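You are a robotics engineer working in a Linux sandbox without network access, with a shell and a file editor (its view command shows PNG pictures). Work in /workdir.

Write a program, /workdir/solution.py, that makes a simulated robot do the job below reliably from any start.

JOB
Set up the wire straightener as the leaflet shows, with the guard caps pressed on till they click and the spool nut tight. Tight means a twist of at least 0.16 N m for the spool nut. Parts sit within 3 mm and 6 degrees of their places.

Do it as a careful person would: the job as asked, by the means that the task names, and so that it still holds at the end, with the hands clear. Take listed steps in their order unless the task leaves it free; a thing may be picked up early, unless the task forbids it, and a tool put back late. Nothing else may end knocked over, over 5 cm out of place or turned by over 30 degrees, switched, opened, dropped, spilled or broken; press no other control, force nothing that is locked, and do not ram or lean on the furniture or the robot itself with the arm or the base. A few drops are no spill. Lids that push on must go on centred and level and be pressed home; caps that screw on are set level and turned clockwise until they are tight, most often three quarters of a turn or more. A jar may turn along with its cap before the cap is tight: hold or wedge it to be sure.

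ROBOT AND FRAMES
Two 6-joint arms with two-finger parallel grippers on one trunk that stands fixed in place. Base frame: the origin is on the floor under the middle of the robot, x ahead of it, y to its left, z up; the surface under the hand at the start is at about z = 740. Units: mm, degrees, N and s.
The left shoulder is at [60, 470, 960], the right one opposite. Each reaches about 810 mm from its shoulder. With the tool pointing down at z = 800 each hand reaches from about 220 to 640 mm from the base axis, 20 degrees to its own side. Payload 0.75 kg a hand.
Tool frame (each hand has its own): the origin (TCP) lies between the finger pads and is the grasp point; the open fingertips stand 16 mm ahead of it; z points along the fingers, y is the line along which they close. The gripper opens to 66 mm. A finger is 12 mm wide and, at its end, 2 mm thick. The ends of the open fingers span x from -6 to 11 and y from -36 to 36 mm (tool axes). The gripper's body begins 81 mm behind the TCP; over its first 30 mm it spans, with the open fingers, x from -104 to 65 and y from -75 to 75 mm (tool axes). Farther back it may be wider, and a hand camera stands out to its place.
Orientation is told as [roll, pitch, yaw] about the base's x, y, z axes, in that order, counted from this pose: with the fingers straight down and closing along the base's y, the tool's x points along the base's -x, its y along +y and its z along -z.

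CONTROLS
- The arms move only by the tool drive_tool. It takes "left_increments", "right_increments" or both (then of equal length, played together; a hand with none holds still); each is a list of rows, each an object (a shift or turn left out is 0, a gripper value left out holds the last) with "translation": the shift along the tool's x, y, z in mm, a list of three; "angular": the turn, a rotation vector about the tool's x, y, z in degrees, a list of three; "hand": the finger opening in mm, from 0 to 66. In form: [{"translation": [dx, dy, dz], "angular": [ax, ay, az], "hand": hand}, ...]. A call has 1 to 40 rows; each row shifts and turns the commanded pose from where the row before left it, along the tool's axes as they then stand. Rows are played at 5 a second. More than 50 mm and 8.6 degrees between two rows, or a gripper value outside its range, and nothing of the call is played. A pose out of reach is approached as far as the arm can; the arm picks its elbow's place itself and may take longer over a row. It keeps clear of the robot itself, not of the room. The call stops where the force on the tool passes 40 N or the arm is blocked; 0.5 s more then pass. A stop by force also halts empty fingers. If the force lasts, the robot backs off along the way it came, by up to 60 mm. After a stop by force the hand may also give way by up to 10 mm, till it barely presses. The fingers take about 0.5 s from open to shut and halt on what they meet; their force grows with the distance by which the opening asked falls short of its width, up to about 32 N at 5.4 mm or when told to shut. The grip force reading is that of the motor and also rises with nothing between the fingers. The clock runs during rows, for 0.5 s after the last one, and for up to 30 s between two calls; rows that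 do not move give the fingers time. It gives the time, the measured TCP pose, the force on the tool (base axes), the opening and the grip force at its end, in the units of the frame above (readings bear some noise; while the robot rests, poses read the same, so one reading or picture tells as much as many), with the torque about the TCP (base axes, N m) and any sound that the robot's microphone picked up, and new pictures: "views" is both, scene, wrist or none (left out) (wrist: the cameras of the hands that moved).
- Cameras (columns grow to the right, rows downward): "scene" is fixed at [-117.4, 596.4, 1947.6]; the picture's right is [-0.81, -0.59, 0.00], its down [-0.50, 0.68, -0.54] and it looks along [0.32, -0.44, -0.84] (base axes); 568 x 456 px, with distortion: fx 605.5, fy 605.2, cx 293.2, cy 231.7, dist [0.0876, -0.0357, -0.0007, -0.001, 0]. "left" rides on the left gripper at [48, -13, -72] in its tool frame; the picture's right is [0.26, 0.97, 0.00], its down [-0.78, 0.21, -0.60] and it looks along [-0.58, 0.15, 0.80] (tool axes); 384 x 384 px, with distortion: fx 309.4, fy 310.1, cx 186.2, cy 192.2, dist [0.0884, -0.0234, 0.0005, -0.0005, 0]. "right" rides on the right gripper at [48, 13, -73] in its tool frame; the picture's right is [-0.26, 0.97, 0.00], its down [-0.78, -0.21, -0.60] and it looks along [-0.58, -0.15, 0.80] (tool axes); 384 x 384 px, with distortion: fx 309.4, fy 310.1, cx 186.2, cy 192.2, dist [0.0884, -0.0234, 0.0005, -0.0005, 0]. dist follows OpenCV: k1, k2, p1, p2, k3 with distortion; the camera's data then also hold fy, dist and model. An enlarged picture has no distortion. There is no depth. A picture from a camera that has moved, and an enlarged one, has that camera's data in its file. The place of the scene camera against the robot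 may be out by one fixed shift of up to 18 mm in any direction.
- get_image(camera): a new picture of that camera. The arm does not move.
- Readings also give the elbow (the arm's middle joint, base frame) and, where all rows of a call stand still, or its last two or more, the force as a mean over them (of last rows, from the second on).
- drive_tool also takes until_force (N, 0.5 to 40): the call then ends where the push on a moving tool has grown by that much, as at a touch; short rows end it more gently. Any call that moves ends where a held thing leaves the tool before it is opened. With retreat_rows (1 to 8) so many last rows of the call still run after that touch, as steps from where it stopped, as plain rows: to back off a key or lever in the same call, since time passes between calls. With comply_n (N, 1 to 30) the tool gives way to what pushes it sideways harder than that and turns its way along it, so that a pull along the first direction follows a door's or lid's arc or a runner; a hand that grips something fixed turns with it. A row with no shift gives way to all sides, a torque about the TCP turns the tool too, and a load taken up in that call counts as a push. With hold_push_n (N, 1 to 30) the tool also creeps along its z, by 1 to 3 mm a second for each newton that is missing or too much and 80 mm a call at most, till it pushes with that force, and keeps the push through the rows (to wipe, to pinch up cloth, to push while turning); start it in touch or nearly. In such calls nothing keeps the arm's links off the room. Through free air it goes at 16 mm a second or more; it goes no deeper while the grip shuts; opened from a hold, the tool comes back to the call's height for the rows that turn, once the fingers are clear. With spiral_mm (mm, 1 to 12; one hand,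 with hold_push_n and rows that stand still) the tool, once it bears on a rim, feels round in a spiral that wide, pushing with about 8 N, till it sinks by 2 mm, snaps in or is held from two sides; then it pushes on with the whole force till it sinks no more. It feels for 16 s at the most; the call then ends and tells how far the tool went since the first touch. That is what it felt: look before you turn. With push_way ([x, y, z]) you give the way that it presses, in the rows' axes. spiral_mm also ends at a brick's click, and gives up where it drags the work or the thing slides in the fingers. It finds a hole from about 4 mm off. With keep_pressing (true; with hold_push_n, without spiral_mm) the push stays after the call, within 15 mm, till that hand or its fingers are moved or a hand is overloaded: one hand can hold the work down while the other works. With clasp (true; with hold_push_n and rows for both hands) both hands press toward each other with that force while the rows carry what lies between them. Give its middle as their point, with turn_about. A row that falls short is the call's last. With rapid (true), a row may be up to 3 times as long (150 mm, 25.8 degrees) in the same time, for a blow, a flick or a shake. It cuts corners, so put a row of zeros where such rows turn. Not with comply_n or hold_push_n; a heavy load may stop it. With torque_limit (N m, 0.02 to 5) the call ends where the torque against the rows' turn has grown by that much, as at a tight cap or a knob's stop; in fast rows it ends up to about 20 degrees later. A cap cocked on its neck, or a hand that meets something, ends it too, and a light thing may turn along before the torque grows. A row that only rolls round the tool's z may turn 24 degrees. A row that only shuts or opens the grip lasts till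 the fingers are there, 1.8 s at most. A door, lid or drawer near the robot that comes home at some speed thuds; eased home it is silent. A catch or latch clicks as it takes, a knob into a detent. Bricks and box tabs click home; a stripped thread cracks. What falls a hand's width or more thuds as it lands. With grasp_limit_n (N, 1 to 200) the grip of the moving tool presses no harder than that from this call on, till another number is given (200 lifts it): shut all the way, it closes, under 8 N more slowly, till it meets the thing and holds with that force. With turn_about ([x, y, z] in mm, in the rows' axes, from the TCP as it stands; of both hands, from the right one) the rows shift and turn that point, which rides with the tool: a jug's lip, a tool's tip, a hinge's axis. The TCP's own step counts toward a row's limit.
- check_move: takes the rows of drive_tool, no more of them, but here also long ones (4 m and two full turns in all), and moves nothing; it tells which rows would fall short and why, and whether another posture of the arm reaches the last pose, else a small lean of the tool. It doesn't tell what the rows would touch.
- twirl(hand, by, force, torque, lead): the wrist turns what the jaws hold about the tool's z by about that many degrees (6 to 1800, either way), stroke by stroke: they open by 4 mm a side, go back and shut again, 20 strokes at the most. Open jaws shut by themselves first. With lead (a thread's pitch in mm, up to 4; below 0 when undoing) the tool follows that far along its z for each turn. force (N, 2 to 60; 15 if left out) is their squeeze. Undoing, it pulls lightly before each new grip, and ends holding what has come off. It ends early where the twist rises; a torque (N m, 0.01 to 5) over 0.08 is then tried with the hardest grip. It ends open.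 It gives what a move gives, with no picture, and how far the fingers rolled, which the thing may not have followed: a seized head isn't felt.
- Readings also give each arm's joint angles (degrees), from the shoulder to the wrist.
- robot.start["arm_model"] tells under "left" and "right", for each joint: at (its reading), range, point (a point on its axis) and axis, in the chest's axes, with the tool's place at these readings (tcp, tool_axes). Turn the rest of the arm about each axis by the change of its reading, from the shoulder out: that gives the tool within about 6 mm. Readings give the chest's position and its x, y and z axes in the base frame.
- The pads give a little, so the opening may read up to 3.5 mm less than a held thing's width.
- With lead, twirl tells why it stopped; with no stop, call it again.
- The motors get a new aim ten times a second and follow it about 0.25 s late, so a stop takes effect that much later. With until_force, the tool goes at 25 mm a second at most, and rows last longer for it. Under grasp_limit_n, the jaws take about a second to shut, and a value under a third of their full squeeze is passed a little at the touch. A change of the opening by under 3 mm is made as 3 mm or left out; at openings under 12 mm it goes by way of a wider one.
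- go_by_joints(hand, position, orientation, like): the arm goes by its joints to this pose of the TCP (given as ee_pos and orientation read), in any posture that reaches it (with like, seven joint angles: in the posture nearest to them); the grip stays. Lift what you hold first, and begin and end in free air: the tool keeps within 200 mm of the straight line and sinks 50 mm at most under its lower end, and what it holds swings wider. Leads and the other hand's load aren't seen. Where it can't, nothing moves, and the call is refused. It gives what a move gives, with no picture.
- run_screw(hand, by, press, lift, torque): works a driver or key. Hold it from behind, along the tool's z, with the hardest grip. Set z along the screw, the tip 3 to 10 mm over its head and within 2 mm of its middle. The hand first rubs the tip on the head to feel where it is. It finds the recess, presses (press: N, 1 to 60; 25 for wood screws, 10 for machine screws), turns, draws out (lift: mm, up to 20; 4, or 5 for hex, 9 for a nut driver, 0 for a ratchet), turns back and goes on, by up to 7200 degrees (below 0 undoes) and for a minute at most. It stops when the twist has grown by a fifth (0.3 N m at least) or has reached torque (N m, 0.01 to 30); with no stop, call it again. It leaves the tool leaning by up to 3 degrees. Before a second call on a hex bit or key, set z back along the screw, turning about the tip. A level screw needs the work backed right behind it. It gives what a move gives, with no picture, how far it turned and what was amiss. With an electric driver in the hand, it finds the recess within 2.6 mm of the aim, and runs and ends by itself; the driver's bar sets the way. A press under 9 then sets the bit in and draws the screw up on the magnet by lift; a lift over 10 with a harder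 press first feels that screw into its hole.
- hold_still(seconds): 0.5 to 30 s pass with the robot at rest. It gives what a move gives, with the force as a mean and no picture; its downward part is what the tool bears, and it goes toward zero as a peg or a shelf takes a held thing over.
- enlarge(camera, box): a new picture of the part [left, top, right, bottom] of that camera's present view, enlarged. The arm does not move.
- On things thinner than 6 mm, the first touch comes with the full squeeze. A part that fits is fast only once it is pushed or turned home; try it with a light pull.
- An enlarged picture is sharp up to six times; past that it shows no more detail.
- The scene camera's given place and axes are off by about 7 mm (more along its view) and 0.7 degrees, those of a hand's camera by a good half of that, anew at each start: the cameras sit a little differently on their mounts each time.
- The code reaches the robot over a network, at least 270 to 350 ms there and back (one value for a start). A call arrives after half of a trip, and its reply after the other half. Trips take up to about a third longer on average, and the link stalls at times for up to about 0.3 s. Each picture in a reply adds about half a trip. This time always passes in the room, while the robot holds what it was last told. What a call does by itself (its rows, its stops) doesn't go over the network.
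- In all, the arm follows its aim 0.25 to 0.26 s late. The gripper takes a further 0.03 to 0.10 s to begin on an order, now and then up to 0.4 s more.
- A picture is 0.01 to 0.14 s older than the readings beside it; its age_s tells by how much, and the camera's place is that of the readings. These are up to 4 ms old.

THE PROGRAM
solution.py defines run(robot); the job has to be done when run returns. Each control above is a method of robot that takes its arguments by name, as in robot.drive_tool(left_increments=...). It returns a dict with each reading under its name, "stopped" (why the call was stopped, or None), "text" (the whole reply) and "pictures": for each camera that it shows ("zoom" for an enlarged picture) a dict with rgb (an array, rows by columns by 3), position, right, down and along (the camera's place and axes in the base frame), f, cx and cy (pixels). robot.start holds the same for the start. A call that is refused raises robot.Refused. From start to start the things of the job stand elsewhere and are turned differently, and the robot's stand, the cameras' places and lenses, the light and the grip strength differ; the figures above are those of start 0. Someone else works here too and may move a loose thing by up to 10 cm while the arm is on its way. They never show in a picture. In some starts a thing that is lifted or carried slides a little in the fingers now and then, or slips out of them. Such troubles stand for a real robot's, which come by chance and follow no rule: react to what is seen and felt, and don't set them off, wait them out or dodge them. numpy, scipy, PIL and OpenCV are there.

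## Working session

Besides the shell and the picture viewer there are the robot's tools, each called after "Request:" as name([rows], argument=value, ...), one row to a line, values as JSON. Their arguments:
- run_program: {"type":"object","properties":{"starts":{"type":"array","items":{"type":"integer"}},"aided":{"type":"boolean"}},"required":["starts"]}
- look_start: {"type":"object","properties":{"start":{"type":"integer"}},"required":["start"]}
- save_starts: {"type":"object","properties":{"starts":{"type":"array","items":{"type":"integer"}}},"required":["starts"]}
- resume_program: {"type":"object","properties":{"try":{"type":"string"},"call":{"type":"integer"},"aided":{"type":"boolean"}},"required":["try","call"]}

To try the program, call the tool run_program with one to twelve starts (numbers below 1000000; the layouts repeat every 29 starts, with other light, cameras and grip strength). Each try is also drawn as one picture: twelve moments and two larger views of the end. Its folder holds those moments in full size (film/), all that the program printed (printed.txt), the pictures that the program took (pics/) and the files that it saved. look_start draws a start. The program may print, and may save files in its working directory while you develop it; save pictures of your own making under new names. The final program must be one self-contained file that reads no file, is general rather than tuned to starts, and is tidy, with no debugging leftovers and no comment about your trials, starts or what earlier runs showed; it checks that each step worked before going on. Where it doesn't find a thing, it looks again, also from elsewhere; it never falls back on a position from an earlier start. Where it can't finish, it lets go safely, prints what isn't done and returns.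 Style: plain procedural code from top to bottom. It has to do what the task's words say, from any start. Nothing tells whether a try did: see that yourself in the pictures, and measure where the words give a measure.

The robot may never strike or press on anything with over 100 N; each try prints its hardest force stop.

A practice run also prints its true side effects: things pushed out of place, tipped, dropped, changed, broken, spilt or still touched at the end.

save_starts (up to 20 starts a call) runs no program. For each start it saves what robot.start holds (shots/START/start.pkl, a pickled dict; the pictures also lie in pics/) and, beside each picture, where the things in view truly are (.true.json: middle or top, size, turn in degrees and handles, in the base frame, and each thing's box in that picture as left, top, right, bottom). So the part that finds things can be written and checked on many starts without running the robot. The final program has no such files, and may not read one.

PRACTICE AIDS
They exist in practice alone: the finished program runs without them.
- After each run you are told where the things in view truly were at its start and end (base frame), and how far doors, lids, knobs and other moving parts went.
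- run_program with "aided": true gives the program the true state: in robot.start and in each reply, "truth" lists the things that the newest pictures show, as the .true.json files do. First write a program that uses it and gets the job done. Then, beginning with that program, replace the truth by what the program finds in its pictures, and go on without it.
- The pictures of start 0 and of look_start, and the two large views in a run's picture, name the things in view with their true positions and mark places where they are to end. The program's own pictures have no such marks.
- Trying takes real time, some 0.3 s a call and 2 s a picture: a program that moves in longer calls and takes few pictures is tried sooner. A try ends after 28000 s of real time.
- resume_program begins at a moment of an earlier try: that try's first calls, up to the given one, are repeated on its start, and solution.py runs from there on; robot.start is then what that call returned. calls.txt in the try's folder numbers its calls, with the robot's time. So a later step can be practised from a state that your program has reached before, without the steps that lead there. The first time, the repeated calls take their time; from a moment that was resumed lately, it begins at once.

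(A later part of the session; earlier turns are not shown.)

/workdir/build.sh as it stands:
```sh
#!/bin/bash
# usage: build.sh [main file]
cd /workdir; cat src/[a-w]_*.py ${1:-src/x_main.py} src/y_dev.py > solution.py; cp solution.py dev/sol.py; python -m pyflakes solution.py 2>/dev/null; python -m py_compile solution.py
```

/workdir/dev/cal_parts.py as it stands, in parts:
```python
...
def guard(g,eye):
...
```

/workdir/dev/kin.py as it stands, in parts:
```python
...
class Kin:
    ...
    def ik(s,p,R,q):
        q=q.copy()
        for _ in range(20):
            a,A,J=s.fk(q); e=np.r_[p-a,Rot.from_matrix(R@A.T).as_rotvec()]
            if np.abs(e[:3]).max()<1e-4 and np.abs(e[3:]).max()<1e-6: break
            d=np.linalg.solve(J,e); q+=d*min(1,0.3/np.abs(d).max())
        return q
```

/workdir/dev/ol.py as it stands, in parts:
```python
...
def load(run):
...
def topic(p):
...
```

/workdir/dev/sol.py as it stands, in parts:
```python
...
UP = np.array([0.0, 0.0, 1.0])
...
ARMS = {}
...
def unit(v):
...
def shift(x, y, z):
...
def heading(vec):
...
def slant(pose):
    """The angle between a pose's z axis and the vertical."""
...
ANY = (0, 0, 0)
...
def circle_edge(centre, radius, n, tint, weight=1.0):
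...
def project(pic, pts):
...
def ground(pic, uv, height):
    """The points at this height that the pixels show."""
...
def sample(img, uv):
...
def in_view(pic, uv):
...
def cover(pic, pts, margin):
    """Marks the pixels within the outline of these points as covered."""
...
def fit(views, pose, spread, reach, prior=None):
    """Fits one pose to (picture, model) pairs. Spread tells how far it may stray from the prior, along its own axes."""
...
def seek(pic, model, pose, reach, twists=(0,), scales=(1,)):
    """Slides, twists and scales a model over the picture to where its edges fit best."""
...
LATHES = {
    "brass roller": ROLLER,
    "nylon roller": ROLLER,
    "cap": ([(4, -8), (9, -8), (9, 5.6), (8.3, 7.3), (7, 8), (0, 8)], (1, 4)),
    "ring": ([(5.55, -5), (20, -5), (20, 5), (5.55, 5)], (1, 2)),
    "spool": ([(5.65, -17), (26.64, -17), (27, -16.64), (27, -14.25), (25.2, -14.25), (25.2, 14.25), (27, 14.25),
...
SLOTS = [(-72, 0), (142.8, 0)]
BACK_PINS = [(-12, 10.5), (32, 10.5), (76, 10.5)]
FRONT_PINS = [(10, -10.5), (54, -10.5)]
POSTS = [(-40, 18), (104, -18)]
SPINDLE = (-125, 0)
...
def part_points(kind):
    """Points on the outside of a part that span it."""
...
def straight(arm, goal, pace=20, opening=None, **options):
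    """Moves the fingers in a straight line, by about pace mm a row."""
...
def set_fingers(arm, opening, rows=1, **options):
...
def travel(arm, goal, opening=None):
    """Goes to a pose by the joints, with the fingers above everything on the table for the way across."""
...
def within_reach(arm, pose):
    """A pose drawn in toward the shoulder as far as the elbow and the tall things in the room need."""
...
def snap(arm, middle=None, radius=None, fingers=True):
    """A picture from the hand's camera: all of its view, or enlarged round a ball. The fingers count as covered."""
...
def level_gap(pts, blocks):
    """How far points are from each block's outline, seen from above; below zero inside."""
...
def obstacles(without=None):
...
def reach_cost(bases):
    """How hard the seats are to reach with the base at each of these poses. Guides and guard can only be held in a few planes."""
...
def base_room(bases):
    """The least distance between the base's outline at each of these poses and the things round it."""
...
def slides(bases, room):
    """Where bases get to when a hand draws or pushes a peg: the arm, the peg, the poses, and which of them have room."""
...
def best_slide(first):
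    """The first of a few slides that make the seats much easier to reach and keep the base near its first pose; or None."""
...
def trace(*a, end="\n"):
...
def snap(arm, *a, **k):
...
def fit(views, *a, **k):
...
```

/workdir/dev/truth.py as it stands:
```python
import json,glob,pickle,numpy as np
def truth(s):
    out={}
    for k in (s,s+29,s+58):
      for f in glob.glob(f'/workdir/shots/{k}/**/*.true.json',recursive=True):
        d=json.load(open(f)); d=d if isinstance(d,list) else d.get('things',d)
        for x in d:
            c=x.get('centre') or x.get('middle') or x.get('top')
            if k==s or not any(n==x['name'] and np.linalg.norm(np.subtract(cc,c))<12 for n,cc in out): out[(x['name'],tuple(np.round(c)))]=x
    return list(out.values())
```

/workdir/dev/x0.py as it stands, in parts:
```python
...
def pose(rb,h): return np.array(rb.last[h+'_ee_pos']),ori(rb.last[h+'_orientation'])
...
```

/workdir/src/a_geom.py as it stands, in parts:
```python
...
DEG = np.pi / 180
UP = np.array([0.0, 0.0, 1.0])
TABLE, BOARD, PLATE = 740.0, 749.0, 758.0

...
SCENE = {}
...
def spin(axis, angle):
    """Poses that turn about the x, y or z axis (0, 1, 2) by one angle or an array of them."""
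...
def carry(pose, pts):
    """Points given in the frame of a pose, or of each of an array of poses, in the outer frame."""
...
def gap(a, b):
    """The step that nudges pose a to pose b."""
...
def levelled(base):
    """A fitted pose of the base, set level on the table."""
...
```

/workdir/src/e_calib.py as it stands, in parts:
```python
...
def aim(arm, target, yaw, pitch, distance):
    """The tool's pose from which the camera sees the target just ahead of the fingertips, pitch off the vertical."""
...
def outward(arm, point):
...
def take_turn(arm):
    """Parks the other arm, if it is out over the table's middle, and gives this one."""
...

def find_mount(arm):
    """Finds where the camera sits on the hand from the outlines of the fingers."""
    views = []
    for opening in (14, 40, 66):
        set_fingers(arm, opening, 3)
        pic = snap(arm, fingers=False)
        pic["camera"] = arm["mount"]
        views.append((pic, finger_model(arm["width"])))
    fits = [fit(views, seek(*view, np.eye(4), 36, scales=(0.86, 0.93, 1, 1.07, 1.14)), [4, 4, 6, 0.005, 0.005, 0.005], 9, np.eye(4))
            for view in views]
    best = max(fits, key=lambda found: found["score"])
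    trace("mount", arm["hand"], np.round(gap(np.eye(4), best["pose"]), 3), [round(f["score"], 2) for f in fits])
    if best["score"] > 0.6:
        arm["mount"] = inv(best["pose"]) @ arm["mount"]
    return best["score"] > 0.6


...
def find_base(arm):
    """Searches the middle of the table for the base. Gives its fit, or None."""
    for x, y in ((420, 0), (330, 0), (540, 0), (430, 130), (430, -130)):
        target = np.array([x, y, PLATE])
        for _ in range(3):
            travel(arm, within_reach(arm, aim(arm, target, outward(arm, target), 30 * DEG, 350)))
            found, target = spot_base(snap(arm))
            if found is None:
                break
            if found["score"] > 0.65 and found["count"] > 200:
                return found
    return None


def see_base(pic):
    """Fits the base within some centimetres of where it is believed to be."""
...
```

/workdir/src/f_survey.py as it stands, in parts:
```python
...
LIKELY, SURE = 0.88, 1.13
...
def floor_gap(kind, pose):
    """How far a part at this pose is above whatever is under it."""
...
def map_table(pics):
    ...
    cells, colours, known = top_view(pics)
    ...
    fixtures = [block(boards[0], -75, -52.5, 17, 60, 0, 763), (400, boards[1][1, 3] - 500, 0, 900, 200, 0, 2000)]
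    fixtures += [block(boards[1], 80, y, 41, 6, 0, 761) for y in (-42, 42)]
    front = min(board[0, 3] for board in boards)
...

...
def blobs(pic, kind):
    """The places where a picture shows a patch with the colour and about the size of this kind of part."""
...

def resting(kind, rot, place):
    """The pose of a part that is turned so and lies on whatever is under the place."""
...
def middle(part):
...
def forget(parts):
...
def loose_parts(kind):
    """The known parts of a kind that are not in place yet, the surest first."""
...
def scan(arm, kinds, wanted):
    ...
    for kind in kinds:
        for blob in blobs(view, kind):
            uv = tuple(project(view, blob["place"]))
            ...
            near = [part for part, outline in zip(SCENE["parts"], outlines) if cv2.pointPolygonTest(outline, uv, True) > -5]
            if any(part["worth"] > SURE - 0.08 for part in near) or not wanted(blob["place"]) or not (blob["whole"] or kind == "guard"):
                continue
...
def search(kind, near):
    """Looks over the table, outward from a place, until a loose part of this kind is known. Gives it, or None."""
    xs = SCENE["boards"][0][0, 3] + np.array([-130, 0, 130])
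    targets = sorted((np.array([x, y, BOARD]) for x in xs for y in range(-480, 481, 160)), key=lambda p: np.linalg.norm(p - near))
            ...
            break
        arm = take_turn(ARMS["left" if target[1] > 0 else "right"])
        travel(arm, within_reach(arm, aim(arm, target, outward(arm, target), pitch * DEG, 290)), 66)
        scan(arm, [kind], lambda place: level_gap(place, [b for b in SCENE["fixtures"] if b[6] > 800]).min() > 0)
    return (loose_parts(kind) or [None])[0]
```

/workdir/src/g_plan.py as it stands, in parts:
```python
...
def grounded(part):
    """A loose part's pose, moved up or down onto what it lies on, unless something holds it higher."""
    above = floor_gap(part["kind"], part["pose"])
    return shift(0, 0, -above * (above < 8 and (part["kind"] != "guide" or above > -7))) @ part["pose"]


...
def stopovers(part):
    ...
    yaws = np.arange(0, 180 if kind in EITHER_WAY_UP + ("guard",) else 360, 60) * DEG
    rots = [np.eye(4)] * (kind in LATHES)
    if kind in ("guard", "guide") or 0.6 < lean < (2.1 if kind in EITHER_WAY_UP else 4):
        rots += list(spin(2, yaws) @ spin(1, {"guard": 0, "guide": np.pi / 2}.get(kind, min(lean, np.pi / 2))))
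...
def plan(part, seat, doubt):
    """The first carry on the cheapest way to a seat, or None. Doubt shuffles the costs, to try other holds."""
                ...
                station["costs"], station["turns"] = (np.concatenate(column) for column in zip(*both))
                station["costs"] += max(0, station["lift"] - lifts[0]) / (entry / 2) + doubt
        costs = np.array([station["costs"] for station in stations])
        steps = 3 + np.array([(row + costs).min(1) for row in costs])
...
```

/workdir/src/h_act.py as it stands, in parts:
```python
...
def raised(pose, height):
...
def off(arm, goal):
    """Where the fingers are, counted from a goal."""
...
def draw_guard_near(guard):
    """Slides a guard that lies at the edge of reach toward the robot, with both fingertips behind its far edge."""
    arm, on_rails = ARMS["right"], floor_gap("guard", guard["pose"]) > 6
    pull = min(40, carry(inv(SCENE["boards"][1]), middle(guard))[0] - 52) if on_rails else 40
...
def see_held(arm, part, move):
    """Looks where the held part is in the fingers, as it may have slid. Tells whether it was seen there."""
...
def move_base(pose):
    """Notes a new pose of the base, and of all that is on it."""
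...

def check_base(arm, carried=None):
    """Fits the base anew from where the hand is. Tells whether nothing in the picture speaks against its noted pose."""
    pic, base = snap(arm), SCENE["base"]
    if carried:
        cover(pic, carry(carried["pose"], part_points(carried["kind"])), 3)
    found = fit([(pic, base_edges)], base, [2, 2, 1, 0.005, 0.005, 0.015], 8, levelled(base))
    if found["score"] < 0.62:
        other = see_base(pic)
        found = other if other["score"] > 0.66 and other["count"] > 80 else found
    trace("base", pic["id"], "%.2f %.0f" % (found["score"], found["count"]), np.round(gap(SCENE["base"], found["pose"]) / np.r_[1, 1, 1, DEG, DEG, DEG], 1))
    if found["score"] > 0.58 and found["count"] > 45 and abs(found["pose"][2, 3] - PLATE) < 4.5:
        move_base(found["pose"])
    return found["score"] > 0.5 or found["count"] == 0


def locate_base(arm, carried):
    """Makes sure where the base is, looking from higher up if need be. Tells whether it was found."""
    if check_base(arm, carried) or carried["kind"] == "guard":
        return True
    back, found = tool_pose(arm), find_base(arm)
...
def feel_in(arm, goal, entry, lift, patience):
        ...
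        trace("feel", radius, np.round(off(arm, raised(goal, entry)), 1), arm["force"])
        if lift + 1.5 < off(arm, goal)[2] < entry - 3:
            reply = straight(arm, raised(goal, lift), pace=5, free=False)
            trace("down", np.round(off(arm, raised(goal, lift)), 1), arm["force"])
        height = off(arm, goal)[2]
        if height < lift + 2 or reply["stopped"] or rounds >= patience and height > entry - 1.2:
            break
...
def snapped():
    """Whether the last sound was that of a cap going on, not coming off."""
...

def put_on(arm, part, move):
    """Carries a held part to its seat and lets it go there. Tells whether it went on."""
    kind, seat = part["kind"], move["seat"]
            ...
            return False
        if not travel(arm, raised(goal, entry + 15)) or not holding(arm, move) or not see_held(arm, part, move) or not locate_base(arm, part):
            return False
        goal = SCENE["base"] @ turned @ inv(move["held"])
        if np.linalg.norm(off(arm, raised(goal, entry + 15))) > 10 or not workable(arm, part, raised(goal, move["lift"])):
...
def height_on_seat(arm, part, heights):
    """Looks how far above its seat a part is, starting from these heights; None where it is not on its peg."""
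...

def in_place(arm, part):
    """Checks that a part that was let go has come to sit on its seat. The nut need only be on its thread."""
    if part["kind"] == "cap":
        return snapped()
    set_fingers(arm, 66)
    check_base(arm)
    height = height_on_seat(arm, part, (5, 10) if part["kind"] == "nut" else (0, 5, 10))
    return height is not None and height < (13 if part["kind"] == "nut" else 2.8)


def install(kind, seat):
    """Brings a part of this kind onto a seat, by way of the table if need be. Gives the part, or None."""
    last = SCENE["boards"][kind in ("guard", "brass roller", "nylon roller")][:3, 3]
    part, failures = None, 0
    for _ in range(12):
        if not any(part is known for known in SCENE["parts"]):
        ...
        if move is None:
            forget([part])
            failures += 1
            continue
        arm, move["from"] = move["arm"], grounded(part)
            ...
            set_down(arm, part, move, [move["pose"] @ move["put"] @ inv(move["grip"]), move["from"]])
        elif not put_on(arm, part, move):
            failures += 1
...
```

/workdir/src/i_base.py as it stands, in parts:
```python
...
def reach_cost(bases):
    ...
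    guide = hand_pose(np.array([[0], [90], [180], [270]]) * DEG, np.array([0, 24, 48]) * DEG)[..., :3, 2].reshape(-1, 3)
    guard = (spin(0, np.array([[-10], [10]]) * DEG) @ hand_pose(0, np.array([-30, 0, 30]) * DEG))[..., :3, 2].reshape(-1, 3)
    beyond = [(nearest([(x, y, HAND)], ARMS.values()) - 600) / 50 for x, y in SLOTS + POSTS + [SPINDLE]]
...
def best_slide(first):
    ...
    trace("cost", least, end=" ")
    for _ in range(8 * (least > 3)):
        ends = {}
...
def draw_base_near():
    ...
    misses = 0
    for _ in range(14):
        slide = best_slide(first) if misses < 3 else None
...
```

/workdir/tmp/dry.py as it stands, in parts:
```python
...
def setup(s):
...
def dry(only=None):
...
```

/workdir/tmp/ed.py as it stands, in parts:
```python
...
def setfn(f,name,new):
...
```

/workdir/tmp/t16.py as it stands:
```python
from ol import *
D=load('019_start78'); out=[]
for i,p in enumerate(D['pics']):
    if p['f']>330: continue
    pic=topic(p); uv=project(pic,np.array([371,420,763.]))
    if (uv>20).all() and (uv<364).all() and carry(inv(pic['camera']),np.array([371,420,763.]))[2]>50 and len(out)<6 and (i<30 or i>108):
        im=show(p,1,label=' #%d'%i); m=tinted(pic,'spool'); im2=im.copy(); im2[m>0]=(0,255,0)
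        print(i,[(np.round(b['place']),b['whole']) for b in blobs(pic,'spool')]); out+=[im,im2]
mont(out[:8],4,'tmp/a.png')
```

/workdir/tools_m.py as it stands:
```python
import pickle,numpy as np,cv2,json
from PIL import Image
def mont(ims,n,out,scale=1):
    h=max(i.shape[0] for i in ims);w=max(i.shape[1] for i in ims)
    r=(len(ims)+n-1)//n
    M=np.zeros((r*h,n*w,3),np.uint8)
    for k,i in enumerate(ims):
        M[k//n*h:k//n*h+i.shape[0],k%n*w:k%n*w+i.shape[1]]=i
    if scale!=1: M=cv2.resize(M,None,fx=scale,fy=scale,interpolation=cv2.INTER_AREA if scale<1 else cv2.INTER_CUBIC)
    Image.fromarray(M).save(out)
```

View /workdir/tmp/a.png

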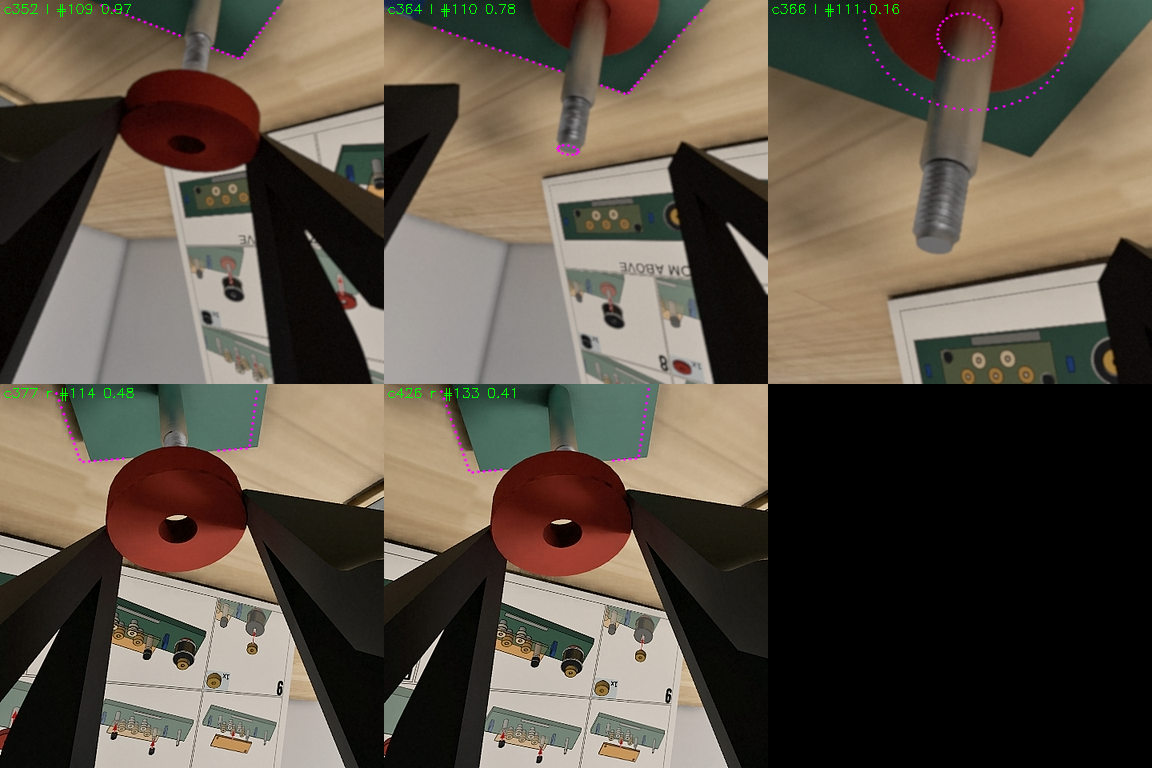

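```bash
cd /workdir && cat > tmp/e1.py <<'E'
import sys; sys.path.insert(0,'/workdir/tmp'); from ed import *
G='/workdir/src/g_plan.py'; H='/workdir/src/h_act.py'; F='/workdir/src/f_survey.py'; I='/workdir/src/i_base.py'
sub(G,'''    above = floor_gap(part["kind"], part["pose"])
    return shift''','''    above = floor_gap(part["kind"], part["pose"])
    above -= (RAILS - BOARD) * (part["kind"] == "guard" and above > 5)
    return shift''')
sub('/workdir/src/a_geom.py','TABLE, BOARD, PLATE = 740.0, 749.0, 758.0','TABLE, BOARD, PLATE, RAILS = 740.0, 749.0, 758.0, 761.0')
sub(F,'41, 6, 0, 761)','41, 6, 0, RAILS)')
sub(H,'floor_gap("guard", guard["pose"]) > 6','floor_gap("guard", guard["pose"]) > 5')
sub(I,'np.array([[-10], [10]])','np.array([[-5], [5]])')
sub(F,'''if any(part["worth"] > SURE - 0.08 for part in near) or not wanted(blob["place"]) or not (blob["whole"] or kind == "guard"):''',
'''known = any(part["seat"] is not None or part["worth"] > SURE - 0.08 for part in near)
            if known or not wanted(blob["place"]) or not (blob["whole"] or kind == "guard"):''')
sub(G,'''    rots = [np.eye(4)] * (kind in LATHES)
''','''    rots = list(spin(2, yaws[:3])) if kind == "guide" else [np.eye(4)] * (kind in LATHES)
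''')
sub(H,'''        if lift + 1.5 < off(arm, goal)[2] < entry - 3:
            reply = straight(arm, raised(goal, lift), pace=5, free=False)
            trace("down", np.round(off(arm, raised(goal, lift)), 1), arm["force"])
        height = off(arm, goal)[2]
''','''        height, before = off(arm, goal)[2], entry + 1
        while lift + 1.5 < height < before - 4 and not reply["stopped"]:
            reply = straight(arm, raised(goal, max(lift, height - 8 - 2 * max(0, entry - 6 - height))), pace=5, free=False)
            height, before = off(arm, goal)[2], height
            trace("down", np.round(off(arm, raised(goal, lift)), 1), arm["force"])
''')
setfn(H,'check_base','''
def check_base(arm, carried=None):
    """Fits the base anew from where the hand is. Tells whether nothing in the picture speaks against its noted pose."""
    pic, base, spread = snap(arm), SCENE["base"], [2, 2, 1, 0.005, 0.005, 0.015]
    if carried:
        cover(pic, carry(carried["pose"], part_points(carried["kind"])), 3)
    found = fit([(pic, base_edges)], base, spread, 8, levelled(base))
    if found["score"] < 0.7:
        other = fit([(pic, base_edges)], seek(pic, base_edges, base, 24), spread, 4, levelled(base))
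        found = other if other["score"] > found["score"] + 0.1 else found
    if found["score"] < 0.62:
        other = see_base(pic)
        found = other if other["score"] > 0.66 and other["count"] > 80 else found
    trace("base", pic["id"], "%.2f %.0f" % (found["score"], found["count"]), np.round(gap(SCENE["base"], found["pose"]) / np.r_[1, 1, 1, DEG, DEG, DEG], 1))
    clear = found["score"] > 0.58 and found["count"] > 45 or found["score"] > 0.74 and found["count"] > 12
    if clear and abs(found["pose"][2, 3] - PLATE) < 4.5:
        move_base(found["pose"])
    return found["score"] > 0.5 or found["count"] <= 40 * found["score"]
''')
setfn(H,'locate_base','''
def locate_base(arm):
    """Makes sure where the base is, with an empty hand and from higher up."""
    look_at(arm, SCENE["base"][:3, 3], 30, 320)
    found = None if check_base(arm) else find_base(arm)
    if found:
        move_base(levelled(found["pose"]))
''')
sub(H,'''def put_on(arm, part, move):
    """Carries a held part to its seat and lets it go there. Tells whether it went on."""''','''def put_on(arm, part, move, sure):
    """Carries a held part to its seat and lets it go there. Tells whether it went on.
    Unless the base's place is sure, the part is not lowered where the picture speaks against that place."""''')
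sub(H,''' or not see_held(arm, part, move) or not locate_base(arm, part):
            return False
''',''' or not see_held(arm, part, move):
            return False
        if not check_base(arm, part) and not sure:
            return False
''')
setfn(H,'in_place','''
def in_place(arm, part):
    """Checks that a part that was let go has come to sit on its seat, from elsewhere too. The nut need only be on its thread."""
    if part["kind"] == "cap":
        return snapped()
    set_fingers(arm, 66)
    for again in (False, True):
        if again:
            look_at(arm, carry(SCENE["base"], part["seat"][:3, 3]), 45, 190)
        check_base(arm)
        height = height_on_seat(arm, part, (5, 10) if part["kind"] == "nut" else (0, 5, 10))
        if height is not None and height < (13 if part["kind"] == "nut" else 2.8):
            return True
    return False
''')
sub(H,'''not put_on(arm, part, move):''','''not put_on(arm, part, move, failures > 0 or kind == "guard"):''')
sub(H,'''                forget([part])
        elif not in_place''','''                forget([part])
            locate_base(arm)
        elif not in_place''')
E_='/workdir/src/e_calib.py'
sub(E_,'''def find_mount(arm):''','''def look_at(arm, target, pitch, distance):
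    """Takes an empty hand to where its camera sees the target from the shoulder's side, pitch degrees off the vertical."""
    travel(take_turn(arm), within_reach(arm, aim(arm, target, outward(arm, target), pitch * DEG, distance)), 66)


def find_mount(arm):''')
sub(E_,'''            travel(arm, within_reach(arm, aim(arm, target, outward(arm, target), 30 * DEG, 350)))
''','''            look_at(arm, target, 30, 350)
''')
E
./py tmp/e1.py && ./build.sh && ./py tmp/t16.py
```

```text
17 []
20 []
116 [(array([380., 247., 770.]), np.False_), (array([464., 140., 770.]), np.False_)]
```

View /workdir/tmp/a.png

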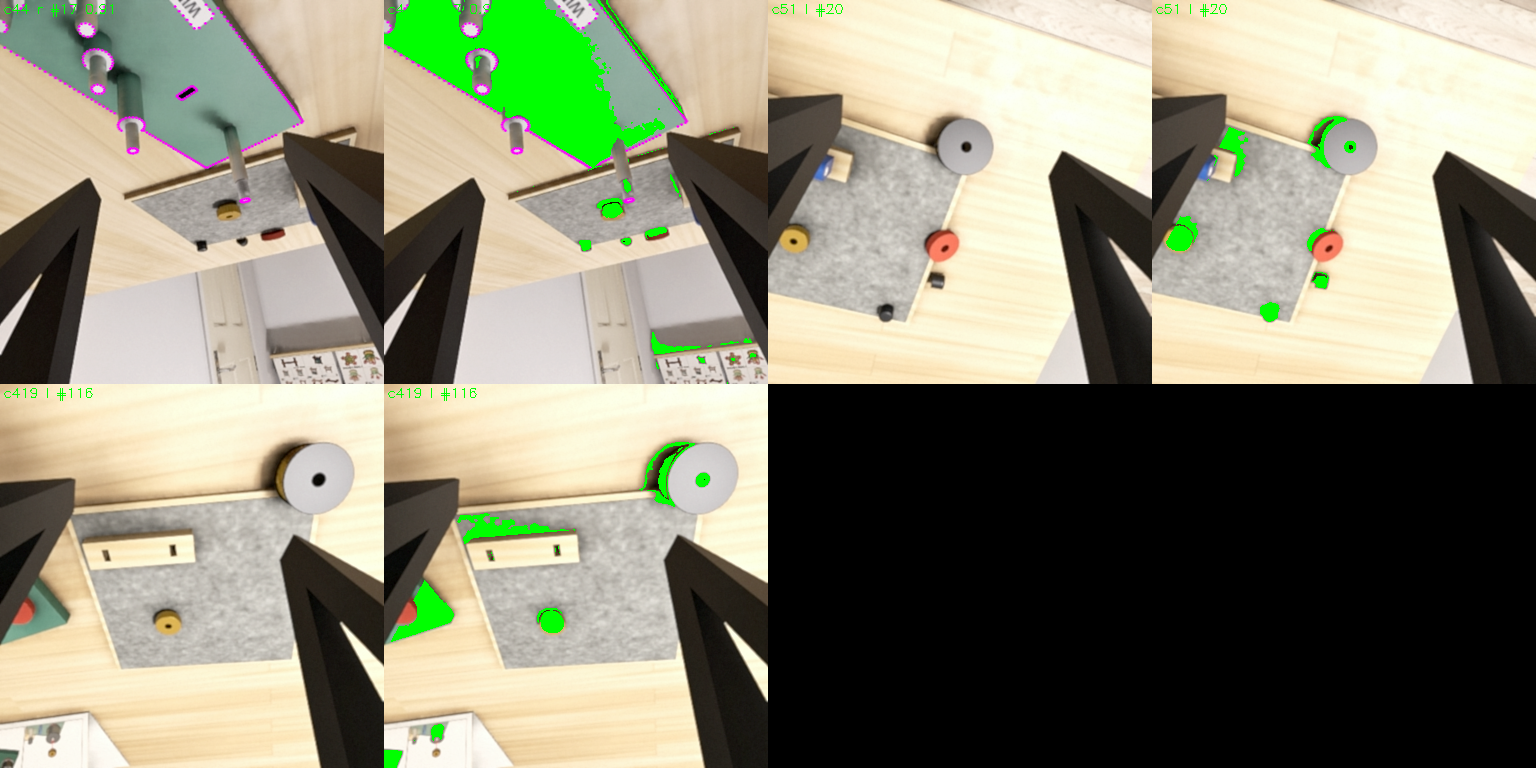

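```bash
cd /workdir && cat > tmp/e1.py <<'E'
import sys; sys.path.insert(0,'/workdir/tmp'); from ed import *
F='/workdir/src/f_survey.py'
sub(F,'''def resting(kind, rot, place):''','''def discs(pic):
    """The place, if any, where a picture shows a level disc like the spool's flange, which may shine in any shade of grey."""
    centres = np.stack(np.meshgrid(*[np.arange(12, 374, 3.0)] * 2), -1).reshape(-1, 2)
    places = ground(pic, centres, BOARD + 30)
    keep = in_view(pic, centres) & (np.linalg.norm(places - pic["camera"][:3, 3], axis=1) < 420) & (places[:, 0] > 150)
    if not keep.any():
        return []
    places, rim = places[keep], project(pic, places[keep, None] + circle_edge((0, 0, 0), 27, 24, ANY)[:, :3])
    along = unit(np.roll(rim, 1, 1) - np.roll(rim, -1, 1))[..., None]
    gx, gy = (sample(cv2.GaussianBlur(pic[k] * (pic["gain"] * pic["free"])[..., None], (0, 0), 1.5), rim) for k in ("gx", "gy"))
    across, aslant = (np.linalg.norm(a * along[:, :, 1] + b * along[:, :, 0], axis=2) for a, b in ((gx, -gy), (gy, gx)))
    score = np.maximum(0, (across - 2 * aslant) / (across + 2)).mean(1)
    SCENE["dbg"] = score.max()
    return [{"place": places[score.argmax()] - 9 * UP, "whole": True}] * int(score.max() > 0.0)


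def resting(kind, rot, place):''')
E
./py tmp/e1.py && ./build.sh && cat > tmp/t22.py <<'E'
from ol import *
import glob
R=[]
for d in sorted(glob.glob('/workdir/runs/01[89]_*'))+sorted(glob.glob('/workdir/runs/01[67]_*')):
    try: D=load(d.split('/')[-1])
    except Exception: continue
    s=int(d.split('start')[-1]); T=[t for t in truth(s%29) if t['name']=='wire spool']
    if not T: continue
    c=np.array(T[0]['centre']); txt=''
    for i,p in enumerate(D['pics'][:45]):
        if p['f']>330 or i<18 or p['hand']!='left' or p['tool'][2,3]<940 or p['width']<60: continue
        pic=topic(p); t=time.time(); b=discs(pic); t=time.time()-t
        if not b: continue
        e=np.linalg.norm((b[0]['place']-c)[:2]); uv=project(pic,c+[[0,0,17],[30,0,17],[-30,0,17],[0,30,17],[0,-30,17]])
        txt+=' %s%.2f%s'%('+' if e<22 else '-',SCENE['dbg'],'v' if in_view(pic,uv).all() else '')
    print(d.split('/')[-1],T[0]['tilt'],txt,flush=True)
print(t)
E
./py tmp/t22.py
```

```text
018_start58 0  -0.29 +0.44 +0.51v +0.61v -0.28 -0.45
018_start59 0  -0.23 -0.25 +0.61v +0.54v -0.39v -0.39
018_start60 13  +0.49v +0.52v -0.26 -0.25 -0.24 -0.27
018_start62 0  -0.23v +0.59v -0.41 -0.33 -0.24 -0.26
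018_start63 0  +0.55 +0.59v +0.49v +0.44 -0.29 -0.28
018_start65 0  +0.64v +0.56 -0.36 -0.41v -0.30 -0.28
018_start68 0  -0.36 -0.29 +0.48 +0.54 -0.26 -0.28
018_start69 0  +0.43 -0.25 +0.64v +0.64v -0.39 -0.39
018_start70 0  +0.63v +0.53 +0.47 +0.64v -0.27 -0.31
018_start73 0  -0.30 +0.40 +0.47v +0.63v -0.43 +0.54
018_start74 0  +0.59v +0.55v -0.25 -0.36 -0.23 -0.23
018_start75 0  -0.33 -0.39 +0.61v -0.38v -0.26 -0.28
019_start104 0  -0.25 -0.32 +0.63v -0.38v -0.24 -0.27
019_start61 14  -0.36 +0.44v -0.26v -0.24 -0.26 -0.26
019_start64 13  +0.36v +0.56v -0.29 -0.29 -0.27 -0.28
019_start67 0  +0.68v +0.45 +0.62v +0.61v -0.26 -0.37
019_start76 0  +0.61v +0.50 -0.40 +0.59v -0.24 -0.26
019_start77 0  +0.67v +0.67v -0.30 -0.35 -0.38 -0.35
019_start78 14  +0.61v -0.25 -0.27 -0.31 -0.25 -0.24
019_start80 0  +0.68v +0.68v -0.40 -0.28 -0.24 -0.29
019_start82 0  +0.61v +0.70v -0.28 -0.38 -0.26 -0.24
019_start83 0  -0.35v +0.60v -0.28 -0.28v -0.24 -0.29
019_start85 0  +0.63v +0.68v -0.29 -0.25 -0.28 -0.26
019_start91 0  -0.22 +0.58v -0.39 -0.35 -0.24 -0.24
016_start21 0  +0.60v +0.57v -0.30 -0.32 -0.26 -0.34
016_start25 0  -0.34v +0.62v +0.40 -0.28v -0.24 -0.27
016_start8 0  +0.72v -0.25 -0.41 -0.36 -0.29 -0.23
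017_start32 14  -0.36 +0.47v -0.28 -0.23 -0.26 -0.25
017_start35 13  -0.35v +0.55v -0.28 -0.35 -0.26 -0.29
017_start37 0  +0.71v -0.25 -0.40 -0.32 -0.25 -0.25
017_start38 0  +0.66v +0.43 +0.55 -0.39v -0.26 -0.35
017_start46 0  +0.34 -0.35 +0.61v -0.43v -0.24 -0.26
017_start50 0  +0.58v +0.57v -0.30 -0.35 -0.27 -0.33
017_start52 13  -0.32 -0.27 +0.57v -0.38v -0.26 -0.26
017_start56 0  +0.70v +0.69v -0.26 -0.27 -0.26 -0.28
0.05085015296936035
```

```bash
cd /workdir && cat > tmp/e1.py <<'E'
import sys; sys.path.insert(0,'/workdir/tmp'); from ed import *
F='/workdir/src/f_survey.py'
sub(F,'''    SCENE["dbg"] = score.max()
''','')
sub(F,'int(score.max() > 0.0)','int(score.max() > 0.42)')
sub(F,'for blob in blobs(view, kind):','for blob in blobs(view, kind) + (discs(view) if kind == "spool" else []):')
sub(F,'np.array([-130, 0, 130])','np.array([-180, -50, 80])')
sub(F,'''        arm = take_turn(ARMS["left" if target[1] > 0 else "right"])
        travel(arm, within_reach(arm, aim(arm, target, outward(arm, target), pitch * DEG, 290)), 66)
''','''        arm = ARMS["left" if target[1] > 0 else "right"]
        look_at(arm, target, pitch, 290)
''')
E
./py tmp/e1.py && ./build.sh && nproc && cat > tmp/dry2.py <<'E'
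from dry import *
import io, contextlib
from multiprocessing import Pool
def one(s):
    buf=io.StringIO(); sol._tf=buf
    setup(s); first=SCENE['base']; t=time.time(); n=0; c0=reach_cost(first[None])[0]
    for k in range(14):
        m=best_slide(first)
        if m is None: break
        n+=1; SCENE['base']=m[2]
    g=loose_parts('guard')[0]
    if np.linalg.norm((middle(g)-ARMS['right']['shoulder'])[:2])>590: g['pose']=shift(-24,0,0)@g['pose']
    return '%2d cost %.1f>%.1f drags %d moved %s '%(s,c0,reach_cost(SCENE['base'][None])[0],n,np.round(gap(first,SCENE['base'])/np.r_[1,1,1,DEG,DEG,DEG])[[0,1,5]])+dry(('guide','guard'))
if __name__=='__main__':
    with Pool(4) as P:
        for r in P.imap(one,list(map(int,sys.argv[1:])) or range(29)): print(r,flush=True)
E
time ./py tmp/dry2.py
```

```text
2
 0 cost 0.0>0.0 drags 0 moved [-0.  0.  0.] gui: l10(18>18) | gui: l6(0>0) | gua: r6(6>6)
 1 cost 0.0>0.0 drags 0 moved [0. 0. 0.] gui: l13(0>0) r8(6>6) | gui: l6(6>6) | gua: r8(6>6)
 2 cost 0.0>0.0 drags 0 moved [-0.  0.  0.] gui: l12(30>30) | gui: l7(6>6) | gua: r6(0>0)
 3 cost 71.9>2.3 drags 2 moved [-14. -70. -27.] gui: l13(11>11) r7(11>11) | gui: l8(18>18) | gua: r13(24>24)
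 4 cost 34.6>4.6 drags 3 moved [-12. -67.  25.] gui: l18(0>0) r12(35>35) | gui: l8(18>18) | gua: r15(30>30)
 5 cost 4.5>0.6 drags 1 moved [ 13.  29. -14.] gui: l14(0>0) r8(6>6) | gui: l6(6>6) | gua: r9(3>3)
 6 cost 1.3>1.3 drags 0 moved [ 0.  0. -0.] gui: l12(11>11) r6(11>11) | gui: l7(24>24) | gua: r12(18>18)
 7 cost 0.3>0.3 drags 0 moved [-0.  0.  0.] gui: l12(0>0) r6(11>11) | gui: l7(18>18) | gua: r9(29>29)
 8 cost 0.0>0.0 drags 0 moved [-0. -0.  0.] gui: l12(0>0) r6(0>0) | gui: l7(6>6) | gua: r6(6>6)
 9 cost 11.7>0.3 drags 1 moved [-30. -27. -13.] gui: l14(0>0) r9(24>24) | gui: l8(18>18) | gua: r7(6>6)
10 cost 0.0>0.0 drags 0 moved [ 0.  0. -0.] gui: l12(0>0) r6(0>0) | gui: l7(6>6) | gua: r6(0>0)
11 cost 0.0>0.0 drags 0 moved [-0.  0.  0.] gui: l12(0>0) r6(0>0) | gui: l7(11>11) | gua: r6(0>0)
12 cost 0.0>0.0 drags 0 moved [0. 0. 0.] gui: l12(0>0) r7(11>11) | gui: l6(0>0) | gua: r6(11>11)
13 cost 0.2>0.2 drags 0 moved [ 0. -0.  0.] gui: l12(6>6) r6(6>6) | gui: l7(11>11) | gua: r9(24>24)
14 cost 0.0>0.0 drags 0 moved [ 0. -0.  0.] gui: l12(0>0) r6(6>6) | gui: l7(11>11) | gua: r6(6>6)
15 cost 0.0>0.0 drags 0 moved [-0.  0.  0.] gui: l12(0>0) r6(6>6) | gui: l7(11>11) | gua: r6(0>0)
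16 cost 0.3>0.3 drags 0 moved [0. 0. 0.] gui: l12(0>0) r6(0>0) | gui: l7(18>18) | gua: r7(6>6)
17 cost 71.9>32.2 drags 1 moved [-37. -28.  11.] gui: FAIL | gui: l13(11>11) r7(11>11) | gua: r13(24>24)
18 cost 0.4>0.4 drags 0 moved [-0.  0.  0.] gui: l11(0>0) r6(0>0) | gui: l10(35>35) | gua: r6(0>0)
19 cost 2.4>2.4 drags 0 moved [0. 0. 0.] gui: l16(0>0) r11(36>36) | gui: l9(29>29) | gua: r7(11>11)
20 cost 0.2>0.2 drags 0 moved [0. 0. 0.] gui: l12(6>6) r6(6>6) | gui: l7(11>11) | gua: r9(24>24) | cap none
21 cost 0.0>0.0 drags 0 moved [ 0. -0.  0.] gui: l12(6>6) r7(6>6) | gui: l7(6>6) | gua: r6(0>0)
22 cost 0.0>0.0 drags 0 moved [-0.  0.  0.] gui: l12(6>6) r6(0>0) | gui: l7(6>6) | gua: r6(0>0)
23 cost 2.2>2.2 drags 0 moved [-0.  0.  0.] gui: l13(0>0) r8(24>24) | gui: l7(18>18) | gua: r11(8>8)
24 cost 0.0>0.0 drags 0 moved [0. 0. 0.] gui: l12(0>0) r6(6>6) | gui: l7(6>6) | gua: r6(6>6) | nut none
25 cost 4.4>0.2 drags 1 moved [ 25. -27.  13.] gui: l7(11>11) | gui: l7(6>6) | gua: r8(24>24)
26 cost 0.0>0.0 drags 0 moved [0. 0. 0.] gui: l11(18>18) | gui: l6(0>0) | gua: r7(11>11)
27 cost 4.8>0.2 drags 1 moved [ 21. -28.  14.] gui: l7(18>18) | gui: l7(6>6) | gua: r7(18>18)
28 cost 0.0>0.0 drags 0 moved [ 0.  0. -0.] gui: l12(0>0) r6(0>0) | gui: l8(18>18) | gua: r6(0>0)
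real	0m49.291s
user	1m33.334s
sys	0m1.357s
```

```bash
cd /workdir && cat > tmp/t23.py <<'E'
from dry import *
s=int(sys.argv[1]); setup(s); first=SCENE['base']; print(first[:2,3],heading(first[:,0])/DEG)
for k in range(14):
    t=time.time(); m=best_slide(first)
    if m is None: break
    print('    ',m[0]['hand'],m[1],'%.0fs'%(time.time()-t),'room %.1f'%base_room(m[2][None])[0]); SCENE['base']=m[2]
print(base_room(first[None]))
E
./py tmp/t23.py 17; grep -a 'cost\|drag ' runs/019_start104/trace.txt | cut -c1-190
```

```text
[554. -26.] 11.0
[0 0] cost 71.89730839864535 [0 0] better place (np.float64(35.4), array([-37., -28.,   0.,   0.,   0.,  11.]), array([-37., -28.,   0.,   0.,   0.,  11.]))
     right [-125.    0.   24.] 2s room 23.1
[0 0] cost 32.86937007451753 [0 0] better place False
[52.07]
[95 202] cost 68.93393661155707 [95 202] better place (np.float64(26.7), array([-24., -18.,   0.,   0.,   0.,   8.]), array([-35.,   7.,   0.,   0.,   0.,  24.]))
[95 202] drag right [-125.    0.   24.] [-15.56 -39.07   0.  ] 2.1 tilt 8 yaw 105 q2 61
[107 232] cost 45.40566214575126 [107 232] better place (np.float64(22.2), array([-35.,  20.,   0.,   0.,   0., -10.]), array([-75.,  46.,   0.,   0.,   0., -68.]))
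[107 232] drag left [-125.    0.   24.] [-30.56  74.9    0.  ] 5.1 tilt 36 yaw 30 q2 58
[118 262] cost 53.17693146290571 [118 262] better place (np.float64(13.0), array([-36.,  30.,   0.,   0.,   0.,  -4.]), array([-56.,  36.,   0.,   0.,   0.,  30.]))
[118 262] drag left [76.  10.5 23. ] [-13.29  15.33   0.  ] 7.3 tilt 48 yaw 15 q2 53
[130 290] cost 54.264798595275316 [130 290] better place (np.float64(14.1), array([-22.,   9.,   0.,   0.,   0.,   5.]), array([-53.,  32.,   0.,   0.,   0.,  40.]))
[130 290] drag left [-125.    0.   24.] [ 16.37 -37.58   0.  ] 3.3 tilt 24 yaw 60 q2 63
[142 318] cost 48.29615235854818 [142 318] better place (np.float64(12.6), array([-22.,  -6.,   0.,   0.,   0.,  11.]), array([-57.,  27.,   0.,   0.,   0.,  41.]))
[142 318] drag left [-125.    0.   24.] [ 17.45 -36.64   0.  ] 4.3 tilt 24 yaw 30 q2 63
[152 344] cost 45.04298711658902 [152 344] better place (np.float64(12.7), array([-39.,  17.,   0.,   0.,   0.,   9.]), array([-60.,  25.,   0.,   0.,   0.,  44.]))
[152 344] drag left [76.  10.5 23. ] [-13.79  14.72   0.  ] 6.5 tilt 48 yaw 0 q2 57
[163 369] cost 34.22070184881572 [163 369] better place (np.float64(9.7), array([-26.,  -5.,   0.,   0.,   0.,  18.]), array([-61.,  41.,   0.,   0.,   0.,  35.]))
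[163 369] drag left [-125.    0.   24.] [ 19.39 -35.21   0.  ] 4.8 tilt 32 yaw 30 q2 65
[174 394] cost 29.438580764052688 [174 394] better place (np.float64(9.6), array([-26., -11.,   0.,   0.,   0.,  22.]), array([-62.,  36.,   0.,   0.,   0.,  38.]))
[174 394] drag left [-125.    0.   24.] [ 20.32 -34.54   0.  ] 5.0 tilt 32 yaw 165 q2 63
[185 419] cost 27.63018410091914 [185 419] better place (np.float64(9.7), array([-25., -21.,   0.,   0.,   0.,  26.]), array([-60.,  26.,   0.,   0.,   0.,  42.]))
[185 419] drag left [-125.    0.   24.] [ 21.31 -33.85   0.  ] 5.2 tilt 36 yaw 0 q2 63
[196 444] cost 26.82817279212276 [196 444] better place (np.float64(9.7), array([-28., -13.,   0.,   0.,   0.,  22.]), array([-63.,  33.,   0.,   0.,   0.,  39.]))
[196 444] drag left [-125.    0.   24.] [ 10.49 -17.04   0.  ] 5.3 tilt 36 yaw 0 q2 61
[208 468] cost 26.231493071473093 [208 468] better place (np.float64(8.6), array([-58.,  30.,   0.,   0.,   0.,  30.]), array([-58.,  30.,   0.,   0.,   0.,  30.]))
[208 468] drag left [76.  10.5 23. ] [-44.17  40.73   0.  ] 6.0 tilt 40 yaw 0 q2 52
[221 494] cost 17.667369972234955 [221 494] better place (np.float64(8.2), array([-61.,  38.,   0.,   0.,   0.,  34.]), array([-61.,  38.,   0.,   0.,   0.,  34.]))
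[221 494] drag left [76.  10.5 23. ] [-44.92  39.83   0.  ] 5.5 tilt 40 yaw 0 q2 58
[233 519] cost 6.013172437160309 [233 519] better place False
```

```bash
cd /workdir && cat > tmp/t24.py <<'E'
from dry import *
s=int(sys.argv[1]); setup(s); first=SCENE['base']; print([np.round(b[:2,3]) for b in SCENE['boards']],[round(heading(b[:,0])/DEG) for b in SCENE['boards']])
def explore(name,levels=12):
    bases=first[None]; t=time.time(); seen={}
    print(name,end=': ')
    for lv in range(levels):
        ends={}
        for arm,handle,poses,fine in sol.slides(bases,12):
            for k,total in zip(np.flatnonzero(fine),reach_cost(poses[fine])):
                cell=(*np.round(poses[k,:2,3]/20),round(heading(poses[k,:,0])/(7*DEG)))
                if cell not in ends or total<ends[cell][0]: ends[cell]=total,poses[k]
        if not ends: break
        c,bases=zip(*ends.values()); bases=np.array(bases); k=np.argmin(c)
        print('%d:%.0f%s'%(len(c),c[k],np.int32(gap(first,bases[k])/np.r_[1,1,1,DEG,DEG,DEG])[[0,1,5]]),end=' ')
        if c[k]<2: break
    print('%.0fs'%(time.time()-t))
explore('now')
sol.HANDLES=np.array([(*SPINDLE, 24), (*POSTS[1], 24), (*BACK_PINS[2], 23), (*FRONT_PINS[1],23),(*POSTS[0],24)])
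explore('more handles')
E
./py tmp/t24.py 17; grep -a 'dragged\|STOPPED' runs/019_start104/trace.txt | cut -c1-130 | head -30
```

```text
[array([593., 313.]), array([ 599., -320.])] [3, 0]
now: 10:32[-37 -27  11] 34:31[-30 -46  20] 56:31[-30 -46  20] 83:31[-30 -46  20] 105:31[-37 -30  10] 137:30[-31 -48  19] 168:26[-47 -30  10] 201:25[-40 -50  19] 241:2[-60  42  36] 3s
more handles: 10:32[-37 -27  11] 34:31[-30 -46  20] 56:31[-30 -46  20] 83:31[-30 -46  20] 105:31[-37 -30  10] 137:30[-31 -48  19] 168:26[-47 -30  10] 201:25[-40 -50  19] 241:2[-60  42  36] 5s
[99 218] dragged [ 8.5  2.3 -0.1] [ 20.6  23.  -13.2] 9.8
[100 220] dragged [ 4.3 -4.2  0.9] [ 22.4  20.6 -14.4] 9.9
[113 254] dragged [ 1.9 -2.8 -1.3] [ 12.2 -22.5 -15.2] 9.6
[123 277] dragged [3.8 0.5 0.8] [ 22.3 -22.3 -15.1] 7.7
[135 307] STOPPED drive_tool stopped in row 9 (left hand): the force on the tool passed its limit at 40 N (the readings
[135 307] dragged [-4.5 10.6 -6.1] [  5.3 -11.   -0.1] 9.4
[146 333] dragged [ 4.4 11.7 -9.9] [-16.   32.8   4.3] 2.4
[147 335] dragged [  8.3   3.9 -10.7] [-16.3  32.5   4.4] 1.3
[158 361] dragged [4.  0.5 5.3] [ 24.2 -17.2 -13. ] 7.8
[168 384] dragged [ 6.  10.7 -7.4] [-16.1  32.5   6.9] 2.4
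[169 385] dragged [ 9.5  5.7 -8. ] [-15.6  33.7   4.9] 1.6
[179 409] dragged [ -9.8   2.6 -10.3] [-10.1  16.7   8.1] 4.8
[180 410] dragged [ -6.9  -4.2 -11.2] [-15.9  23.9   4.5] 3.7
[190 434] dragged [-3.3  4.1 -8.2] [-18.7  31.3   6.2] 2.2
[191 436] dragged [-0.9 -0.2 -9.2] [-19.8  31.8   7. ] 1.0
[202 459] dragged [-1.8  1.3 -0.2] [-13.5  23.1   6.7] 6.1
[214 484] STOPPED drive_tool stopped in row 5 (left hand): the force on the tool passed its limit at 40 N (the readings
[214 484] dragged [ 34.5 -28.1   0.2] [-19.   16.6   4.6] 7.7
[227 509] dragged [ 8.7 -0.6  4.8] [ 21.4 -18.   -5.9] 7.8
[228 511] dragged [4.1 3.8 4.6] [ 19.9 -16.6  -7.4] 7.8
[676 1560] STOPPED drive_tool stopped in row 40 (right hand): the torque grew by the amount asked; the commanded pose is
[688 1583] STOPPED drive_tool stopped in row 3 (right hand): the torque grew by the amount asked; the commanded pose is 
```

```bash
cd /workdir && cat > tmp/e1.py <<'E'
import sys; sys.path.insert(0,'/workdir/tmp'); from ed import *
G='/workdir/src/g_plan.py'; I='/workdir/src/i_base.py'
sub(I,'range(8 * (least > 3))','range(13 * (least > 3))')
sub(I,'for _ in range(14):','for _ in range(20):')
sub(G,'''                station["costs"] += max(0, station["lift"] - lifts[0]) / (entry / 2) + doubt
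''','''                wobbly = kind == "guide" and station["seat"] is None and station is not stations[0] and station["pose"][2, 2] > 0.9
                station["costs"] += max(0, station["lift"] - lifts[0]) / (entry / 2) + 4 * wobbly + doubt
''')
E
./py tmp/e1.py && ./build.sh && sed -i 's/range(14)/range(20)/' tmp/dry2.py && ./py tmp/dry2.py 1 3 4 5 6 7 13 17 19 23 26 && cat > tmp/t25.py <<'E'
from dry import *
import io
from multiprocessing import Pool
def one(s):
    sol._tf=io.StringIO(); setup(s); first=SCENE['base']
    for k in range(20):
        m=best_slide(first)
        if m is None: break
        SCENE['base']=m[2]
    slots = sorted((shift(x, y, 0) for x, y in SLOTS), key=lambda slot: -np.linalg.norm((SCENE["base"] @ slot)[:3, 3] - ARMS["left"]["shoulder"]))
    g=loose_parts('guide'); g[0].update(seat=slots[0],pose=SCENE['base']@slots[0]); p=g[1]; home=middle(p); rng=np.random.default_rng(s); txt='%2d'%s
    for k in range(3):
        for _ in range(50):
            a=rng.random()*6.28; place=home+90*np.array([np.cos(a),np.sin(a),0]); p['pose']=resting('guide',spin(2,rng.random()*6.28)@spin(1,np.pi/2),place)
            if level_gap(middle(p),obstacles(p)[2:]).min()>30: break
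        txt+=' |'
        for k in range(4):
            m=plan(p,slots[1],0)
            if m is None: txt+=' FAIL'; break
            a,b=p['pose']@m['grip'],m['pose']@m['put']
            txt+=' %s%.0f(%d>%d)%s'%(m['arm']['hand'][0],m['cost'],180-slant(a)/DEG,180-slant(b)/DEG,'' if m['seat'] is not None else 'U' if m['pose'][2,2]>.9 else 'L')
            p['pose']=m['pose']
            if m['seat'] is not None: break
    return txt
if __name__=='__main__':
    with Pool(2) as P:
        for r in P.imap(one,range(0,29,2)): print(r,flush=True)
E
./py tmp/t25.py
```

```text
 1 cost 0.0>0.0 drags 0 moved [0. 0. 0.] gui: l15(6>6) r9(11>11) | gui: l6(6>6) | gua: r8(6>6)
 3 cost 71.9>2.3 drags 2 moved [-14. -70. -27.] gui: l19(18>18) r11(36>36) | gui: l8(18>18) | gua: r13(24>24)
 4 cost 34.6>4.6 drags 3 moved [-12. -67.  25.] gui: l18(18>18) r10(36>36) | gui: l8(18>18) | gua: r15(30>30)
 5 cost 4.5>0.6 drags 1 moved [ 13.  29. -14.] gui: l16(0>0) r10(11>11) | gui: l6(6>6) | gua: r9(3>3)
 6 cost 1.3>1.3 drags 0 moved [ 0.  0. -0.] gui: l20(11>11) r6(11>11) | gui: l7(24>24) | gua: r12(18>18)
 7 cost 0.3>0.3 drags 0 moved [-0.  0.  0.] gui: l20(0>0) r6(11>11) | gui: l7(18>18) | gua: r9(29>29)
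13 cost 0.2>0.2 drags 0 moved [ 0. -0.  0.] gui: l20(6>6) r6(6>6) | gui: l7(11>11) | gua: r9(24>24)
17 cost 71.9>2.1 drags 7 moved [-57.  27.  39.] gui: l12(30>30) | gui: l7(24>24) | gua: r13(24>24)
19 cost 2.4>2.4 drags 0 moved [0. 0. 0.] gui: l21(29>29) r11(30>30) | gui: l9(29>29) | gua: r7(11>11)
23 cost 2.2>2.2 drags 0 moved [-0.  0.  0.] gui: l16(18>18) r8(24>24) | gui: l7(18>18) | gua: r11(8>8)
26 cost 0.0>0.0 drags 0 moved [0. 0. 0.] gui: l11(18>18) | gui: l6(0>0) | gua: r7(11>11)
 0 | l30(0>0)L l20(42>48) | l31(5>5)L l20(42>48) | l30(0>0)L l20(42>48)
 2 | l29(0>0)L l19(42>48) | l18(42>48) | l19(42>48)
 4 | l28(0>0)L l18(42>48) | FAIL | l18(42>48)
 6 | l33(36>54)U l7(24>24) | l33(36>54)U l7(24>24) | l32(36>54)U l7(24>24)
 8 | l31(0>0)L l21(42>48) | l25(36>54) | l30(0>0)L l21(36>54)
10 | l29(0>0)L l19(42>48) | l30(0>0)L l20(42>48) | l19(42>48)
12 | FAIL | l17(36>54) | l26(0>0)L l16(42>48)
14 | l27(0>0)L l17(36>54) | l18(42>48) | l18(36>54)
16 | l23(42>48) | l20(36>54) | l19(42>48)
18 | l30(42>48)U r7(6>6) | l31(36>54)U r7(6>6) | l40(0>0)L l30(42>48)U r7(6>6)
20 | l28(0>0)L l18(42>48) | l21(36>54) | l21(42>48)
22 | l20(42>48) | l20(42>48) | l20(48>42)
24 | l30(0>0)L l20(48>42) | l31(0>0)L l21(36>54) | l31(0>0)L l21(36>54)
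26 | l19(42>48) | l19(42>48) | l28(0>0)L l18(48>42)
28 | l20(36>54) | l17(42>48) | l20(36>54)
```

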